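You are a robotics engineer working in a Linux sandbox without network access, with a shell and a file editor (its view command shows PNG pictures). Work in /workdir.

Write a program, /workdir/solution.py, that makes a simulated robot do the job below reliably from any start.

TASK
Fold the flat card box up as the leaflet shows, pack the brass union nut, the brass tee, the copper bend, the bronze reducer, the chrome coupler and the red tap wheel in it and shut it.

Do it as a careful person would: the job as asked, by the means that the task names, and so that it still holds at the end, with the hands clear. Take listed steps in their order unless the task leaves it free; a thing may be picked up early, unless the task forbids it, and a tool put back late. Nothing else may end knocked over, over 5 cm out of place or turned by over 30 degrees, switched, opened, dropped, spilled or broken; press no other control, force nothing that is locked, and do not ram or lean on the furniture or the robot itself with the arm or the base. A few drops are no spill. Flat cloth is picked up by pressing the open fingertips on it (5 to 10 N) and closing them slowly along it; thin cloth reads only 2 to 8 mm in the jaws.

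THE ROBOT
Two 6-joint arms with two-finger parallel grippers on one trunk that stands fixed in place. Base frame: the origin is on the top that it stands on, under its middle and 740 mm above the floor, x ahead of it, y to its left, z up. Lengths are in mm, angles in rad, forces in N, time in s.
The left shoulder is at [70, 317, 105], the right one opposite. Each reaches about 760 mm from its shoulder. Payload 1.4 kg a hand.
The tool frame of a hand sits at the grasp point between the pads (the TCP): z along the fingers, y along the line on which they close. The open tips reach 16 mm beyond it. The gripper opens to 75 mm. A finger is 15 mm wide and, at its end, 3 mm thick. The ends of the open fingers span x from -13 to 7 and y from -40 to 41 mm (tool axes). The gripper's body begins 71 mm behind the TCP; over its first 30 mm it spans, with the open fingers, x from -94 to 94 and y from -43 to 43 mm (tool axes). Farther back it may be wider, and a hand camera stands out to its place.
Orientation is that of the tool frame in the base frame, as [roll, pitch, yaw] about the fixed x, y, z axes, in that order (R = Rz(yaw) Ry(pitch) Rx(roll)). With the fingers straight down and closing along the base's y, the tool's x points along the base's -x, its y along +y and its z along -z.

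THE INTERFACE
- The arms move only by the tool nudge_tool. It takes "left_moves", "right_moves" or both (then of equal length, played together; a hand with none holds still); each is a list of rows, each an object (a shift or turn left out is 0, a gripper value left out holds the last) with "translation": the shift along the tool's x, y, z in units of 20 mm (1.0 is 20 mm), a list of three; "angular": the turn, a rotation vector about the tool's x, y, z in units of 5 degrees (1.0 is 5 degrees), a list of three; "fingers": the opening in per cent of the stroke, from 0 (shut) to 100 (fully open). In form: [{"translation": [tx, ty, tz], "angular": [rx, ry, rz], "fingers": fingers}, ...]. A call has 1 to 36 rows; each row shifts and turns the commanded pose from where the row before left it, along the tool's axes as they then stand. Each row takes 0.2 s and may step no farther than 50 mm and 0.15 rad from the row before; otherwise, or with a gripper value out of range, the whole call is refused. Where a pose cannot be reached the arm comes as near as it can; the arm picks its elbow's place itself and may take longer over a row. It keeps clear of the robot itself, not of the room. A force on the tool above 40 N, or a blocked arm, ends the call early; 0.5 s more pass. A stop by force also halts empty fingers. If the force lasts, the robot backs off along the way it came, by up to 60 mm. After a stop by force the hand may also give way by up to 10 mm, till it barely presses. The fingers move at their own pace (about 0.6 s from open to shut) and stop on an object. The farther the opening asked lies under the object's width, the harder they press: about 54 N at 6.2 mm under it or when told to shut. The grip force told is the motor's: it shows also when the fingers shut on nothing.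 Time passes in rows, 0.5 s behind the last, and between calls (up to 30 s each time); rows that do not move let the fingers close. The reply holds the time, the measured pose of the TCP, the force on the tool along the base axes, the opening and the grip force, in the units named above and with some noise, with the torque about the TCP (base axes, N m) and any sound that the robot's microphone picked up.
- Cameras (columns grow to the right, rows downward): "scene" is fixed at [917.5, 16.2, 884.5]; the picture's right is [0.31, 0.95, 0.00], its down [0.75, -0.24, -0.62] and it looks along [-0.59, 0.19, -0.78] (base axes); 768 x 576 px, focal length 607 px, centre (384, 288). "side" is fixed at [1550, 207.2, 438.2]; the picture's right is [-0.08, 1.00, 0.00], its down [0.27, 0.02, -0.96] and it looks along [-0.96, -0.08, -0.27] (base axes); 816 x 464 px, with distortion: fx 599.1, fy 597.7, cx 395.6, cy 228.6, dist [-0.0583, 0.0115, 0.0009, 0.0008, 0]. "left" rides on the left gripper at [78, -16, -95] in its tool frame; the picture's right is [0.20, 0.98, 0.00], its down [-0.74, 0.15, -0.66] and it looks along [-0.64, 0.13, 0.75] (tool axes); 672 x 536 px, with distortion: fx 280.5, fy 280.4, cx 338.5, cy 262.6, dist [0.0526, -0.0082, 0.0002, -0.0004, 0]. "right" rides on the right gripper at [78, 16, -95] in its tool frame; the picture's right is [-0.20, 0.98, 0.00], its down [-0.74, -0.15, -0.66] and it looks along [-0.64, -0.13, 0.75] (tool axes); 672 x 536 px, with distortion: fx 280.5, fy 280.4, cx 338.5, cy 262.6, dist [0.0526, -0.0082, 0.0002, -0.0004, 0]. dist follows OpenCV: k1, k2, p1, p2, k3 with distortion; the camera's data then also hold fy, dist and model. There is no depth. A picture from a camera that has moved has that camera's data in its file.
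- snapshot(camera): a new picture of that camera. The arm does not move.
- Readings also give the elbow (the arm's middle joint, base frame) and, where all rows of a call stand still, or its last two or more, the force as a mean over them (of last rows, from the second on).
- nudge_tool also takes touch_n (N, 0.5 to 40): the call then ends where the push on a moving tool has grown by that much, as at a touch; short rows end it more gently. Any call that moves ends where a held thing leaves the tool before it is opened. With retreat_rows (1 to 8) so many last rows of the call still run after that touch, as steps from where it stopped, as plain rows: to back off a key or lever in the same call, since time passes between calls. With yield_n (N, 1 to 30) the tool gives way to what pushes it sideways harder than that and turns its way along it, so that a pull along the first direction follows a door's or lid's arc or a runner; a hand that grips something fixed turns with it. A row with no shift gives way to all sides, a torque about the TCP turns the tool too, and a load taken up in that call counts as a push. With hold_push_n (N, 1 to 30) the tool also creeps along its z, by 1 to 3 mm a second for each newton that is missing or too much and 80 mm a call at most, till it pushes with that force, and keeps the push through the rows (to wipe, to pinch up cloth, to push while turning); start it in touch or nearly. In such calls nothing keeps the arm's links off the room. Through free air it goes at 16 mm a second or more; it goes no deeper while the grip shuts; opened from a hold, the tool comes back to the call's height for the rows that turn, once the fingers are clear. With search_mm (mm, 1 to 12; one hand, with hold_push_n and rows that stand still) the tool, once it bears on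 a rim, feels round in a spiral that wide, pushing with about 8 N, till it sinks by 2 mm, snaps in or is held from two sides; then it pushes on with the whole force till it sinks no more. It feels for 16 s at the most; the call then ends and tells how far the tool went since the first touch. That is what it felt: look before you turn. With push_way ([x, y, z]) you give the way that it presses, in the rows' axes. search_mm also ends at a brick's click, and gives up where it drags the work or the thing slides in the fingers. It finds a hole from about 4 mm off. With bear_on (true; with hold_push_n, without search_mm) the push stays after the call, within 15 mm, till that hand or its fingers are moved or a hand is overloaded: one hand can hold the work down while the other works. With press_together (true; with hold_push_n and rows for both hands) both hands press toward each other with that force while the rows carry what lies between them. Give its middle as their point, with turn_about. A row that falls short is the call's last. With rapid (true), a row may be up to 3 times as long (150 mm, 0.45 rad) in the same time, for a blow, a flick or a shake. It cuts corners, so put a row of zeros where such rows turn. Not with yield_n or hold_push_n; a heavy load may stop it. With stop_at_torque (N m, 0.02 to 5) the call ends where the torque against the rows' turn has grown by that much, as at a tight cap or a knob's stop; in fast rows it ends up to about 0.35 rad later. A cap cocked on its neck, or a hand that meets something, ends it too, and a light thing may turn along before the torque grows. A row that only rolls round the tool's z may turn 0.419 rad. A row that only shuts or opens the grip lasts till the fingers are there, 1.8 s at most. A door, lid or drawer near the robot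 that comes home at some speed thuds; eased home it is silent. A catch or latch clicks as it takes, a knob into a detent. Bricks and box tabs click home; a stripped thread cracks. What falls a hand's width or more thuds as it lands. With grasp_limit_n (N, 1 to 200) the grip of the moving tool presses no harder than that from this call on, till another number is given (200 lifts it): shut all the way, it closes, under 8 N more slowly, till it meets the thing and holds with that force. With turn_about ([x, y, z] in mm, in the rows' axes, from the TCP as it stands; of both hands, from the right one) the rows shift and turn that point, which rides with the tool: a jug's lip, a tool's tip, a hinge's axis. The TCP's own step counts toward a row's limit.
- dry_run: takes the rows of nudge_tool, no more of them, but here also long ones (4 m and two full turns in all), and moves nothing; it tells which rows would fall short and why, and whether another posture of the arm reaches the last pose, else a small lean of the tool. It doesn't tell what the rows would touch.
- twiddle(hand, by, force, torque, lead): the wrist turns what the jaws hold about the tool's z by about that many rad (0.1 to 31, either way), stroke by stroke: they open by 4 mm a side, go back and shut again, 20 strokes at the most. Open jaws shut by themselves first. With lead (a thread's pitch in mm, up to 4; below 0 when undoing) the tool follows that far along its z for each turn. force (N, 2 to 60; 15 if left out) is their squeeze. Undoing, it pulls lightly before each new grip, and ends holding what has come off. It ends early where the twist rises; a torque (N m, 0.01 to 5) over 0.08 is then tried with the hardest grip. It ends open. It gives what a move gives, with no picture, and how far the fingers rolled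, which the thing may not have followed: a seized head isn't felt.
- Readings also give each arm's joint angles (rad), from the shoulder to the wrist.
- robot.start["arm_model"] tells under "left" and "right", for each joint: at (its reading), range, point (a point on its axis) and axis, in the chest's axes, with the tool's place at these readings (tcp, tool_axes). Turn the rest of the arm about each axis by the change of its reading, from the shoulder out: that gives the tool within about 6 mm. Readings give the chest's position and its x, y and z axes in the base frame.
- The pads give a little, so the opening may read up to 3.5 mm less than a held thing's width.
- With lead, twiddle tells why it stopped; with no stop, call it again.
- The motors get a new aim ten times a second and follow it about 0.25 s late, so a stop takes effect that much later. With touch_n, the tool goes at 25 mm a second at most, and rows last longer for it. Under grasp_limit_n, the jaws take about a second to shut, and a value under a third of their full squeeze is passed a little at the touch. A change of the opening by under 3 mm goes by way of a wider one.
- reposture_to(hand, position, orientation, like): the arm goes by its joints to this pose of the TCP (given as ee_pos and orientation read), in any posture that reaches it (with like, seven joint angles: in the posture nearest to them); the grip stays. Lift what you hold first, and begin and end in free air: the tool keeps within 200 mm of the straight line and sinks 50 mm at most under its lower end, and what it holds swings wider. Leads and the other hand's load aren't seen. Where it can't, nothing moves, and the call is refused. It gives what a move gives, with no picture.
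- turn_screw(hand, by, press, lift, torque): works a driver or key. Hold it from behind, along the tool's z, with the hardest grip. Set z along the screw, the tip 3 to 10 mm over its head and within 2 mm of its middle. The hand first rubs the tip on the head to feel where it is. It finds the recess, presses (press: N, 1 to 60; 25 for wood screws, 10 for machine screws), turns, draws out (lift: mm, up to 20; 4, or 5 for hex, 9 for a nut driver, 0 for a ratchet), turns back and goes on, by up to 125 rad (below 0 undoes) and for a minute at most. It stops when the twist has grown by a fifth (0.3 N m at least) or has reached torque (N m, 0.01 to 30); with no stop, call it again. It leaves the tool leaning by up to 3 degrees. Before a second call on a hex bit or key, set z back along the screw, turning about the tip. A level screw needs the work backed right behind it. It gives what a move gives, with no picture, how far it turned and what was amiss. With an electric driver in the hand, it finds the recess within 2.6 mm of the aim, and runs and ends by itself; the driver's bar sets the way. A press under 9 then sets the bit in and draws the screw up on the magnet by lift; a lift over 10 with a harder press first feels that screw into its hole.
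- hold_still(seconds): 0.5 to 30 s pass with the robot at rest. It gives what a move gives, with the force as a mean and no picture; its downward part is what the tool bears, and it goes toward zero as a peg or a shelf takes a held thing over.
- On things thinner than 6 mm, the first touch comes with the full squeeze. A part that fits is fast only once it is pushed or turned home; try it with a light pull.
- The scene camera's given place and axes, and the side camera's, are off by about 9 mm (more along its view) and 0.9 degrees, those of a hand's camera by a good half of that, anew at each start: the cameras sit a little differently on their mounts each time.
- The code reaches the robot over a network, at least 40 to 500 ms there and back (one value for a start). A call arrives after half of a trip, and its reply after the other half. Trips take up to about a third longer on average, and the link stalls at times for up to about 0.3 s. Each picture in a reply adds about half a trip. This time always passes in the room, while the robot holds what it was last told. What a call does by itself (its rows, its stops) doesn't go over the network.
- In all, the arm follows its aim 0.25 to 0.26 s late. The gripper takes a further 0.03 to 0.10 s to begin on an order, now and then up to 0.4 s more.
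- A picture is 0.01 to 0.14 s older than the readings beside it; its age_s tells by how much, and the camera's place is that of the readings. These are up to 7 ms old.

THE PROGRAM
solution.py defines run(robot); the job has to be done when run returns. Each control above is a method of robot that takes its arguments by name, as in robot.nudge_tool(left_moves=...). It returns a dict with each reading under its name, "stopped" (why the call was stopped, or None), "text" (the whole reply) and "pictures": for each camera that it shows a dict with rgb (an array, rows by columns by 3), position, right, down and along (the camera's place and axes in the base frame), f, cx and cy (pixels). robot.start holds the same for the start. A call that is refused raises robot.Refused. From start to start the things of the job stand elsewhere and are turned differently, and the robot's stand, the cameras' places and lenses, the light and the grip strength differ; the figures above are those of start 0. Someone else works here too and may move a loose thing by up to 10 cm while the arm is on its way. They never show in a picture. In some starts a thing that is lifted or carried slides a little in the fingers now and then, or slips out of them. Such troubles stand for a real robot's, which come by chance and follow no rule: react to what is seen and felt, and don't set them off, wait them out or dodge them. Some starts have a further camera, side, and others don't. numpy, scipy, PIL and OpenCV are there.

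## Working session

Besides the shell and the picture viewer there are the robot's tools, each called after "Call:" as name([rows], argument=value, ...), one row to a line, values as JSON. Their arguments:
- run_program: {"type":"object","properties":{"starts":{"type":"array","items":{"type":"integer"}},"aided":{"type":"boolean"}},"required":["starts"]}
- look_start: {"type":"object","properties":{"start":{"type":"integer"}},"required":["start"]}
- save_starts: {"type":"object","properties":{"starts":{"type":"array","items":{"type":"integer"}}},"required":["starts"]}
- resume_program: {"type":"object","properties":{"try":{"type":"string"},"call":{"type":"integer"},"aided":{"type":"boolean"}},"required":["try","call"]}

Start 0 reads:
clock: 0.0
left_ee_pos: [162.4, 542.0, 123.7]
left_orientation: [3.129, 0.002, -3.138]
left_contact_force: [0.9, -0.3, -0.4]
left_ft_torque: [-0.01, 0.03, 0.02]
left_gripper_width: 74.9
left_grasp_force: 0.0
left_joint angles: [-1.025, 0.031, 0.0, 1.799, 1.3, 1.574, -1.021]
left_elbow: [75.0, 324.1, 369.1]
right_ee_pos: [396.7, -295.4, 127.4]
right_orientation: [3.133, -0.007, 3.142]
right_contact_force: [-0.7, 0.1, -1.1]
right_ft_torque: [-0.02, -0.03, 0.02]
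right_gripper_width: 74.9
right_grasp_force: 0.0
right_joint angles: [0.007, 0.436, 0.0, 1.283, 1.429, 1.562, 0.007]
right_elbow: [192.0, -298.9, 344.0]
chest position: [-0.2, 0.1, 105.1]
chest axes: [[1.0, 0.0, 0.0], [0.0, 1.0, 0.0], [0.0, 0.0, 1.0]]
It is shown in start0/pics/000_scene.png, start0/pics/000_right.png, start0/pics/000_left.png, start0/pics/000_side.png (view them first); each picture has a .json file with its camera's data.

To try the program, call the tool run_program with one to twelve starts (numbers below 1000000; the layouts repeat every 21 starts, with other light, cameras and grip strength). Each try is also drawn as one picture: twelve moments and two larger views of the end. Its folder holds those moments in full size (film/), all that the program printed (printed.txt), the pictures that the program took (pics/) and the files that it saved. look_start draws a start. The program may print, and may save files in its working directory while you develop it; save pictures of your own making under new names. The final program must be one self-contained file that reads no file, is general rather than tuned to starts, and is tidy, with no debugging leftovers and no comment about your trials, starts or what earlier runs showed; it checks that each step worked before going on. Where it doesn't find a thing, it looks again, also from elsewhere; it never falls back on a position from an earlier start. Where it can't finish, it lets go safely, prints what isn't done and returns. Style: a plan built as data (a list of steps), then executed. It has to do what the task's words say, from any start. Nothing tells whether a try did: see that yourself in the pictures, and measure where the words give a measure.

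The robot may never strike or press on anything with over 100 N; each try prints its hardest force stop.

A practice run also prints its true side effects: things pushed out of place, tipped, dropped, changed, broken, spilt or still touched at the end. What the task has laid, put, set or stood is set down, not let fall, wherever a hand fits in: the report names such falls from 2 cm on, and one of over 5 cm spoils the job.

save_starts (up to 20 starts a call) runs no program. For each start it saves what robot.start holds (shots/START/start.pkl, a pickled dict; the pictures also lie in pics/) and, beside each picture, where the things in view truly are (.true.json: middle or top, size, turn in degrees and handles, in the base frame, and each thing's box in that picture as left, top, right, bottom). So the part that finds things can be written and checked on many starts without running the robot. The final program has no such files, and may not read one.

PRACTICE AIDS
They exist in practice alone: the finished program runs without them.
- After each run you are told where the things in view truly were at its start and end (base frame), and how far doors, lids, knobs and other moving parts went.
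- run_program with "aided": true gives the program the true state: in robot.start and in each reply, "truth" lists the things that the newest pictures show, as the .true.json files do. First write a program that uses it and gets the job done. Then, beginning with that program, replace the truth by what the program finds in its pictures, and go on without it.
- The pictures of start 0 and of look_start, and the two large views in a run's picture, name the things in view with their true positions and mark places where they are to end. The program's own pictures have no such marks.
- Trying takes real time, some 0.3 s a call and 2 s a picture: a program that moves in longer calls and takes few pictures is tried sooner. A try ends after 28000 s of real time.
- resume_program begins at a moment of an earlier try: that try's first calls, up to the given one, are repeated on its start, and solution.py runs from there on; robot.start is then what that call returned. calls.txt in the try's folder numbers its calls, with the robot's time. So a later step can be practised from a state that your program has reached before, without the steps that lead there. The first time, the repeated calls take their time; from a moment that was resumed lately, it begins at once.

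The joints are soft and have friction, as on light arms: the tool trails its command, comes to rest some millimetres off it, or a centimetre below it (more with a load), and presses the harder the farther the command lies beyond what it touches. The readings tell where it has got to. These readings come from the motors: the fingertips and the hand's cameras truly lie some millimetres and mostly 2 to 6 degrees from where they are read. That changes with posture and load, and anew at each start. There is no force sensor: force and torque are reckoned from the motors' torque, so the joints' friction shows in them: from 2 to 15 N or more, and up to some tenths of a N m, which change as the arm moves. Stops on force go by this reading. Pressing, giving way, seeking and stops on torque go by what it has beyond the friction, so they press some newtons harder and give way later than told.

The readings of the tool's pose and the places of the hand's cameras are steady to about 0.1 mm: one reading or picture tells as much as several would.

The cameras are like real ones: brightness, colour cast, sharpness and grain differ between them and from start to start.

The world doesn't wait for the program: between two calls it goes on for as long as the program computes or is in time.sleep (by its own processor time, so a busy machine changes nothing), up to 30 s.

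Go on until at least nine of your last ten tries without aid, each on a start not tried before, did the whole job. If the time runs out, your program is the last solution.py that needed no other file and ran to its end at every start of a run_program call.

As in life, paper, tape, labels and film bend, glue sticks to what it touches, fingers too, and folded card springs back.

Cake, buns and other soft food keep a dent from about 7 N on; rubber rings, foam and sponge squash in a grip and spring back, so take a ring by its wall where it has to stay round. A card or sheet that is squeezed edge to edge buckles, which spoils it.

```bash
cd /workdir; ls -laR . | head -50; nproc; free -g; python3 -c "import numpy, scipy, cv2, PIL, sys; print(sys.version, numpy.__version__, scipy.__version__, cv2.__version__, PIL.__version__)"; pip list 2>/dev/null
```

```text
.:
total 16
drwxr-xr-x  4 agent agent 4096 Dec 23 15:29 .
drwxr-xr-x 22 root  root  4096 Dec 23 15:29 ..
drwxr-xr-x  2 agent agent 4096 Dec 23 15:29 pics
drwxr-xr-x  3 agent agent 4096 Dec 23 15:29 start0

./pics:
total 8
drwxr-xr-x 2 agent agent 4096 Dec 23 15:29 .
drwxr-xr-x 4 agent agent 4096 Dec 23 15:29 ..

./start0:
total 12
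drwxr-xr-x 3 agent agent 4096 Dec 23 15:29 .
drwxr-xr-x 4 agent agent 4096 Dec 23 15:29 ..
drwxr-xr-x 2 agent agent 4096 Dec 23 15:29 pics

./start0/pics:
total 1980
drwxr-xr-x 2 agent agent   4096 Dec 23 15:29 .
drwxr-xr-x 3 agent agent   4096 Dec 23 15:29 ..
-rw-r--r-- 1 agent agent    272 Jan  1  1970 000_left.json
-rw-r--r-- 1 agent agent 491667 Jan  1  1970 000_left.png
-rw-r--r-- 1 agent agent    274 Jan  1  1970 000_right.json
-rw-r--r-- 1 agent agent 366868 Jan  1  1970 000_right.png
-rw-r--r-- 1 agent agent    193 Jan  1  1970 000_scene.json
-rw-r--r-- 1 agent agent 669579 Jan  1  1970 000_scene.png
-rw-r--r-- 1 agent agent    274 Jan  1  1970 000_side.json
-rw-r--r-- 1 agent agent 463230 Jan  1  1970 000_side.png
2
               total        used        free      shared  buff/cache   available
Mem:               3           0           3           0           0           3
Swap:              0           0           0
3.13.15 (main, Aug  5 2026, 12:25:43) [GCC 15.3.0] 2.3.5 1.16.1 4.12.0 12.3.0
```

View /workdir/start0/pics/000_scene.png

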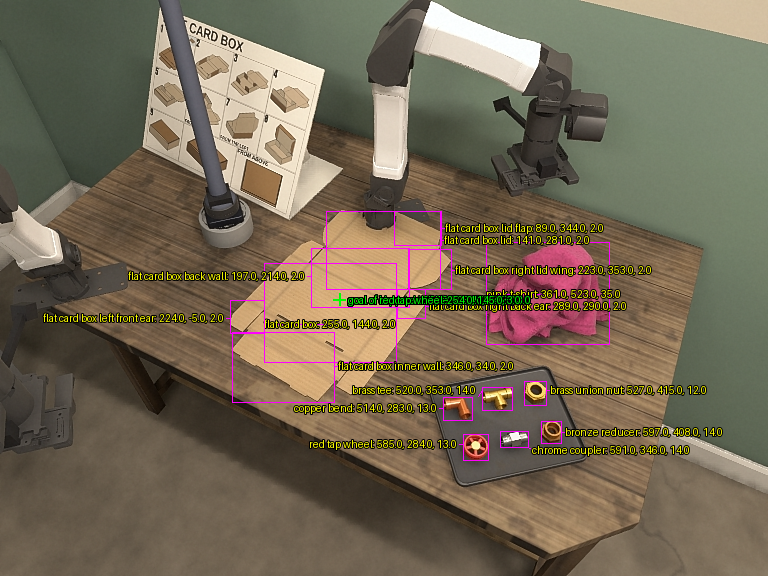

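View /workdir/start0/pics/000_right.png

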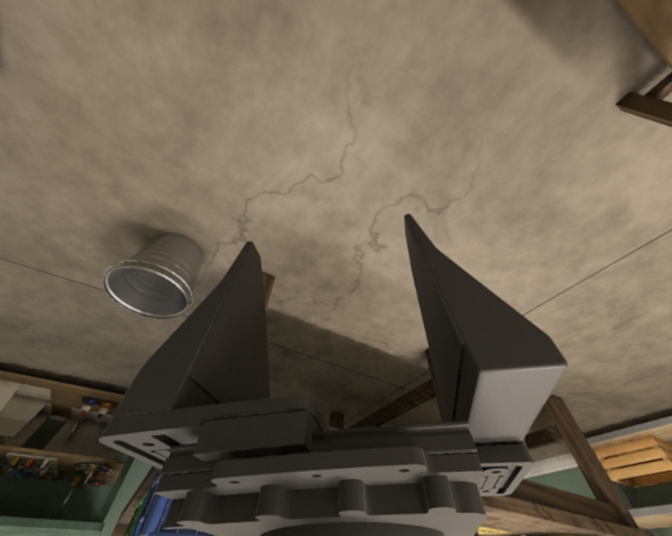

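View /workdir/start0/pics/000_left.png

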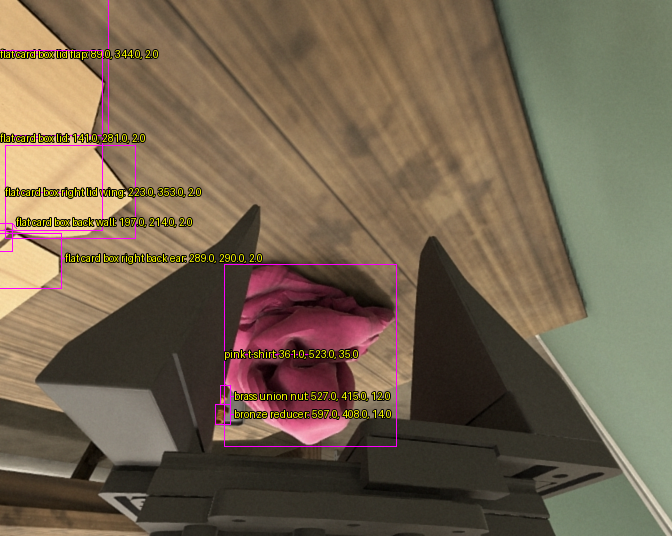

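View /workdir/start0/pics/000_side.png

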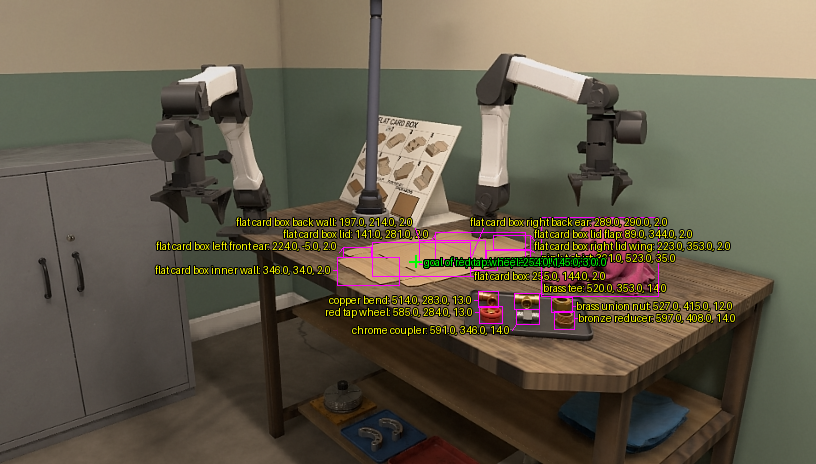

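Call:
save_starts(starts=[0,1,2,3,4,5,6,7,8,9,10,11,12,13,14,15,16,17,18,19])

```text
shots/0: start.pkl, pics/000_scene.true.json, pics/000_right.true.json, pics/000_left.true.json, pics/000_side.true.json
shots/1: start.pkl, pics/000_scene.true.json, pics/000_right.true.json, pics/000_left.true.json, pics/000_side.true.json
shots/2: start.pkl, pics/000_scene.true.json, pics/000_right.true.json, pics/000_left.true.json, pics/000_side.true.json
shots/3: start.pkl, pics/000_scene.true.json, pics/000_right.true.json, pics/000_left.true.json, pics/000_side.true.json
shots/4: start.pkl, pics/000_scene.true.json, pics/000_right.true.json, pics/000_left.true.json, pics/000_side.true.json
shots/5: start.pkl, pics/000_scene.true.json, pics/000_right.true.json, pics/000_left.true.json, pics/000_side.true.json
shots/6: start.pkl, pics/000_scene.true.json, pics/000_right.true.json, pics/000_left.true.json, pics/000_side.true.json
shots/7: start.pkl, pics/000_scene.true.json, pics/000_right.true.json, pics/000_left.true.json, pics/000_side.true.json
shots/8: start.pkl, pics/000_scene.true.json, pics/000_right.true.json, pics/000_left.true.json, pics/000_side.true.json
shots/9: start.pkl, pics/000_scene.true.json, pics/000_right.true.json, pics/000_left.true.json, pics/000_side.true.json
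shots/10: start.pkl, pics/000_scene.true.json, pics/000_right.true.json, pics/000_left.true.json, pics/000_side.true.json
shots/11: start.pkl, pics/000_scene.true.json, pics/000_right.true.json, pics/000_left.true.json, pics/000_side.true.json
shots/12: start.pkl, pics/000_scene.true.json, pics/000_right.true.json, pics/000_left.true.json, pics/000_side.true.json
shots/13: start.pkl, pics/000_scene.true.json, pics/000_right.true.json, pics/000_left.true.json, pics/000_side.true.json
shots/14: start.pkl, pics/000_scene.true.json, pics/000_right.true.json, pics/000_left.true.json, pics/000_side.true.json
shots/15: start.pkl, pics/000_scene.true.json, pics/000_right.true.json, pics/000_left.true.json, pics/000_side.true.json
shots/16: start.pkl, pics/000_scene.true.json, pics/000_right.true.json, pics/000_left.true.json, pics/000_side.true.json
shots/17: start.pkl, pics/000_scene.true.json, pics/000_right.true.json, pics/000_left.true.json, pics/000_side.true.json
shots/18: start.pkl, pics/000_scene.true.json, pics/000_right.true.json, pics/000_left.true.json, pics/000_side.true.json
shots/19: start.pkl, pics/000_scene.true.json, pics/000_right.true.json, pics/000_left.true.json, pics/000_side.true.json
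```

```bash
cd /workdir; cat start0/pics/*.json; ls -R shots | head -40
```

```text
{"position": [84.0, 524.8, 217.5], "right": [-0.2052, 0.9787, 0.0094], "down": [0.7358, 0.148, 0.6608], "along": [0.6453, 0.1426, -0.7506], "f": 280.5, "cx": 338.5, "cy": 262.6, "fy": 280.4, "dist": [0.0526, -0.0082, 0.0002, -0.0004, 0], "model": "radial", "age_s": 0.032}{"position": [319.5, -280.0, 222.2], "right": [0.2038, 0.979, 0.0058], "down": [0.7425, -0.1584, 0.6508], "along": [0.638, -0.1284, -0.7592], "f": 280.5, "cx": 338.5, "cy": 262.6, "fy": 280.4, "dist": [0.0526, -0.0082, 0.0002, -0.0004, 0], "model": "radial", "age_s": 0.043}{"position": [917.5, 16.2, 884.5], "right": [0.3059, 0.9521, 0.0], "down": [0.7471, -0.2401, -0.6198], "along": [-0.5901, 0.1896, -0.7847], "f": 606.7, "cx": 384.0, "cy": 288.0, "age_s": 0.106}{"position": [1550.0, 207.2, 438.2], "right": [-0.0838, 0.9965, 0.0], "down": [0.2654, 0.0223, -0.9639], "along": [-0.9605, -0.0808, -0.2663], "f": 599.1, "cx": 395.6, "cy": 228.6, "fy": 597.7, "dist": [-0.0583, 0.0115, 0.0009, 0.0008, 0], "model": "radial", "age_s": 0.066}shots:
0
1
10
11
12
13
14
15
16
17
18
19
2
3
4
5
6
7
8
9

shots/0:
pics
start.pkl

shots/0/pics:
000_left.json
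000_left.png
000_left.true.json
000_right.json
000_right.png
000_right.true.json
000_scene.json
000_scene.png
000_scene.true.json
000_side.json
000_side.png
000_side.true.json
```

```bash
cd /workdir; python3 -c "
import pickle, json, pprint
s=pickle.load(open('shots/0/start.pkl','rb'))
for k,v in s.items():
    if k=='pictures':
        for c,p in v.items(): print(c,{a:(b.shape if a=='rgb' else b) for a,b in p.items()})
    else:
        print(k, end=': '); pprint.pprint(v, width=200, compact=True)
print(open('shots/0/pics/000_scene.true.json').read())
"
```

```text
stopped: None
text: ('clock: 0.0\n'
 'left_ee_pos: [162.4, 542.0, 123.7]\n'
 'left_orientation: [3.129, 0.002, -3.138]\n'
 'left_contact_force: [0.9, -0.3, -0.4]\n'
 'left_ft_torque: [-0.01, 0.03, 0.02]\n'
 'left_gripper_width: 74.9\n'
 'left_grasp_force: 0.0\n'
 'left_joint angles: [-1.025, 0.031, 0.0, 1.799, 1.3, 1.574, -1.021]\n'
 'left_elbow: [75.0, 324.1, 369.1]\n'
 'right_ee_pos: [396.7, -295.4, 127.4]\n'
 'right_orientation: [3.133, -0.007, 3.142]\n'
 'right_contact_force: [-0.7, 0.1, -1.1]\n'
 'right_ft_torque: [-0.02, -0.03, 0.02]\n'
 'right_gripper_width: 74.9\n'
 'right_grasp_force: 0.0\n'
 'right_joint angles: [0.007, 0.436, 0.0, 1.283, 1.429, 1.562, 0.007]\n'
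 'right_elbow: [192.0, -298.9, 344.0]\n'
 'chest position: [-0.2, 0.1, 105.1]\n'
 'chest axes: [[1.0, 0.0, 0.0], [0.0, 1.0, 0.0], [0.0, 0.0, 1.0]]')
clock: 0.0
left_ee_pos: [162.4, 542.0, 123.7]
left_orientation: [3.129, 0.002, -3.138]
left_contact_force: [0.9, -0.3, -0.4]
left_ft_torque: [-0.01, 0.03, 0.02]
left_gripper_width: 74.9
left_grasp_force: 0.0
left_joint angles: [-1.025, 0.031, 0.0, 1.799, 1.3, 1.574, -1.021]
left_elbow: [75.0, 324.1, 369.1]
right_ee_pos: [396.7, -295.4, 127.4]
right_orientation: [3.133, -0.007, 3.142]
right_contact_force: [-0.7, 0.1, -1.1]
right_ft_torque: [-0.02, -0.03, 0.02]
right_gripper_width: 74.9
right_grasp_force: 0.0
right_joint angles: [0.007, 0.436, 0.0, 1.283, 1.429, 1.562, 0.007]
right_elbow: [192.0, -298.9, 344.0]
chest position: [-0.2, 0.1, 105.1]
chest axes: [[1.0, 0.0, 0.0], [0.0, 1.0, 0.0], [0.0, 0.0, 1.0]]
scene {'position': array([917.5,  16.2, 884.5]), 'right': array([0.3059, 0.9521, 0.    ]), 'down': array([ 0.7471, -0.2401, -0.6198]), 'along': array([-0.5901,  0.1896, -0.7847]), 'f': 606.7, 'cx': 384.0, 'cy': 288.0, 'age_s': 0.106, 'rgb': (576, 768, 3)}
right {'position': array([ 319.5, -280. ,  222.2]), 'right': array([0.2038, 0.979 , 0.0058]), 'down': array([ 0.7425, -0.1584,  0.6508]), 'along': array([ 0.638 , -0.1284, -0.7592]), 'f': 280.5, 'cx': 338.5, 'cy': 262.6, 'fy': 280.4, 'dist': array([ 0.0526, -0.0082,  0.0002, -0.0004,  0.    ]), 'model': 'radial', 'age_s': 0.043, 'rgb': (536, 672, 3)}
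left {'position': array([ 84. , 524.8, 217.5]), 'right': array([-0.2052,  0.9787,  0.0094]), 'down': array([0.7358, 0.148 , 0.6608]), 'along': array([ 0.6453,  0.1426, -0.7506]), 'f': 280.5, 'cx': 338.5, 'cy': 262.6, 'fy': 280.4, 'dist': array([ 0.0526, -0.0082,  0.0002, -0.0004,  0.    ]), 'model': 'radial', 'age_s': 0.032, 'rgb': (536, 672, 3)}
side {'position': array([1550. ,  207.2,  438.2]), 'right': array([-0.0838,  0.9965,  0.    ]), 'down': array([ 0.2654,  0.0223, -0.9639]), 'along': array([-0.9605, -0.0808, -0.2663]), 'f': 599.1, 'cx': 395.6, 'cy': 228.6, 'fy': 597.7, 'dist': array([-0.0583,  0.0115,  0.0009,  0.0008,  0.    ]), 'model': 'radial', 'age_s': 0.066, 'rgb': (464, 816, 3)}
arm_model: {'left': {'at': [-1.02503, 0.03124, 0.0, 1.79926, 1.3001, 1.57481, -1.02172],
          'axis': [[0.0, 0.0, -1.0], [-0.8547, 0.5191, 0.0], [0.0, 0.0, 0.0], [-0.8547, 0.5191, 0.0], [-0.8547, 0.5191, 0.0], [0.519, 0.8547, 0.0109], [-0.0022, -0.0114, 0.9999]],
          'point': [[60.0, 300.0, -40.9], [70.4, 317.1, 0.0], [70.4, 317.1, 0.0], [74.7, 324.1, 263.9], [205.6, 539.7, 259.0], [226.5, 574.2, 185.4], [206.1, 540.8, 149.7]],
          'range': [[-2.58309, 3.01942], [-1.53589, 2.05949], [0.0, 0.0], [0.03491, 3.05433], [-1.53589, 1.53589], [0.03491, 3.10669], [-2.05949, 2.05949]],
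          'slides': [False, False, False, False, False, False, False],
          'tcp': [162.4, 542.1, 18.6],
          'tool_axes': [[-1.0, -0.0033, -0.0023], [-0.0033, 0.9999, 0.0114], [0.0022, 0.0114, -0.9999]]},
 'right': {'at': [0.00768, 0.43616, 0.0, 1.28352, 1.4296, 1.56207, 0.00733],
           'axis': [[0.0, 0.0, 1.0], [-0.0077, 1.0, 0.0], [0.0, 0.0, 0.0], [-0.0077, 1.0, 0.0], [-0.0077, 1.0, 0.0], [-0.9999, -0.0077, 0.0077], [-0.0077, 0.0087, -0.9999]],
           'point': [[60.0, -300.0, -40.9], [80.0, -299.8, 0.0], [80.0, -299.8, 0.0], [191.5, -299.0, 239.3], [442.7, -297.0, 262.3], [481.6, -296.7, 188.0], [441.9, -296.7, 153.0]],
           'range': [[-2.58309, 3.01942], [-1.53589, 2.05949], [0.0, 0.0], [0.03491, 3.05433], [-1.53589, 1.53589], [0.03491, 3.10669], [-2.05949, 2.05949]],
           'slides': [False, False, False, False, False, False, False],
           'tcp': [396.8, -295.6, 22.4],
           'tool_axes': [[-1.0, -0.0004, 0.0077], [-0.0003, 1.0, 0.0087], [-0.0077, 0.0087, -0.9999]]}}
{"time_s": 0.0, "things": [{"name": "flat card box", "centre": [255.0, 144.0, 2.0], "size": [193.0, 138.0, 3.0], "yaw": 40.0, "tilt": 0, "foot_top_z": [0.0, 3.0], "box": [264, 263, 396, 362]}, {"name": "brass union nut", "centre": [527.0, 415.0, 12.0], "size": [36.0, 31.0, 15.0], "yaw": -96.0, "tilt": 0, "foot_top_z": [4.0, 19.0], "box": [524, 381, 546, 405]}, {"name": "flat card box inside", "top": [254.0, 145.0, 3.0], "size": [166.0, 101.0], "yaw": 40.0}, {"name": "brass tee", "centre": [520.0, 353.0, 14.0], "size": [44.0, 31.0, 19.0], "yaw": -96.0, "tilt": 0, "foot_top_z": [4.0, 23.0], "box": [482, 387, 512, 410]}, {"name": "copper bend", "centre": [514.0, 283.0, 13.0], "size": [36.0, 36.0, 19.0], "yaw": -96.0, "tilt": 6, "foot_top_z": [1.0, 26.0], "box": [443, 397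, 472, 420]}, {"name": "bronze reducer", "centre": [597.0, 408.0, 14.0], "size": [33.0, 29.0, 20.0], "yaw": -96.0, "tilt": 0, "foot_top_z": [4.0, 24.0], "box": [541, 421, 561, 443]}, {"name": "chrome coupler", "centre": [591.0, 346.0, 14.0], "size": [38.0, 23.0, 20.0], "yaw": -96.0, "tilt": 0, "foot_top_z": [4.0, 24.0], "box": [500, 431, 528, 447]}, {"name": "red tap wheel", "centre": [585.0, 284.0, 13.0], "size": [38.0, 38.0, 17.0], "yaw": -96.0, "tilt": 0, "foot_top_z": [4.0, 21.0], "box": [463, 434, 488, 460]}, {"name": "pink t-shirt", "centre": [361.0, 523.0, 35.0], "corners": [[390.0, 398.0, 4.0], [452.0, 574.0, 6.0], [334.0, 640.0, 7.0], [274.0, 490.0, 10.0]], "top_z": 126.0, "own_corners": [[415.0, 462.0, 2.0], [349.0, 503.0, 1.0], [419.0, 604.0, 1.0], [353.0, 428.0, 3.0]], "lies_open": 0.17, "neck": [334.0, 625.0, 2.0], "box": [486, 242, 609, 344]}, {"name": "flat card box right lid wing", "centre": [223.0, 353.0, 2.0], "handles": [[226.0, 368.0, 2.0]], "moves": "turns", "axis": [0.64, -0.77, 0.0], "pivot": [212.0, 340.0, 2.0], "now": 0.0, "shut_open": [90.0, 0.0], "box": [408, 249, 451, 289]}, {"name": "flat card box lid flap", "centre": [89.0, 344.0, 2.0], "handles": [[82.0, 353.0, 2.0]], "moves": "turns", "axis": [0.77, 0.64, 0.0], "pivot": [101.0, 330.0, 2.0], "now": 0.0, "shut_open": [90.0, 0.0], "box": [394, 211, 441, 245]}, {"name": "flat card box lid", "centre": [141.0, 281.0, 2.0], "moves": "turns", "axis": [0.77, 0.64, 0.0], "pivot": [182.0, 232.0, 2.0], "now": -0.0, "shut_open": [90.0, 0.0], "box": [326, 211, 440, 289]}, {"name": "flat card box right back ear", "centre": [289.0, 290.0, 2.0], "handles": [[273.0, 302.0, 2.0]], "moves": "turns", "axis": [0.77, 0.64, 0.0], "pivot": [305.0, 271.0, 2.0], "now": 0.0, "shut_open": [90.0, 0.0], "box": [397, 289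, 425, 318]}, {"name": "flat card box inner wall", "centre": [346.0, 34.0, 2.0], "handles": [[355.0, 23.0, 2.0]], "moves": "turns", "axis": [-0.77, -0.64, 0.0], "pivot": [332.0, 51.0, 2.0], "now": 0.0, "shut_open": [90.0, 0.0], "box": [232, 332, 334, 402]}, {"name": "flat card box back wall", "centre": [197.0, 214.0, 2.0], "moves": "turns", "axis": [0.77, 0.64, 0.0], "pivot": [211.0, 197.0, 2.0], "now": -0.0, "shut_open": [90.0, 0.0], "box": [311, 248, 409, 307]}, {"name": "flat card box left front ear", "centre": [224.0, -5.0, 2.0], "handles": [[245.0, -16.0, 2.0]], "moves": "turns", "axis": [-0.77, -0.64, 0.0], "pivot": [205.0, 17.0, 2.0], "now": -0.0, "shut_open": [90.0, 0.0], "box": [230, 300, 264, 333]}]}
```

```bash
cd /workdir; mkdir -p v; python3 -c "
import cv2, numpy as np
for j in range(2):
  ims=[]
  for i in range(j*9,j*9+9):
    im=cv2.imread(f'shots/{i}/pics/000_scene.png'); im=cv2.resize(im,(640,480),interpolation=cv2.INTER_AREA); cv2.putText(im,str(i),(10,30),0,1,(0,255,255),2); ims.append(im)
  cv2.imwrite(f'v/m{j}.png',np.vstack([np.hstack(ims[r*3:r*3+3]) for r in range(3)]))
im=cv2.imread('shots/0/pics/000_scene.png')
cv2.imwrite('v/leaf.png',cv2.resize(im[0:230,130:350],None,fx=5,fy=5,interpolation=cv2.INTER_CUBIC))
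cv2.imwrite('v/box.png',cv2.resize(im[190:420,210:470],None,fx=5,fy=5,interpolation=cv2.INTER_CUBIC))
"
```

```text
(no output)
```

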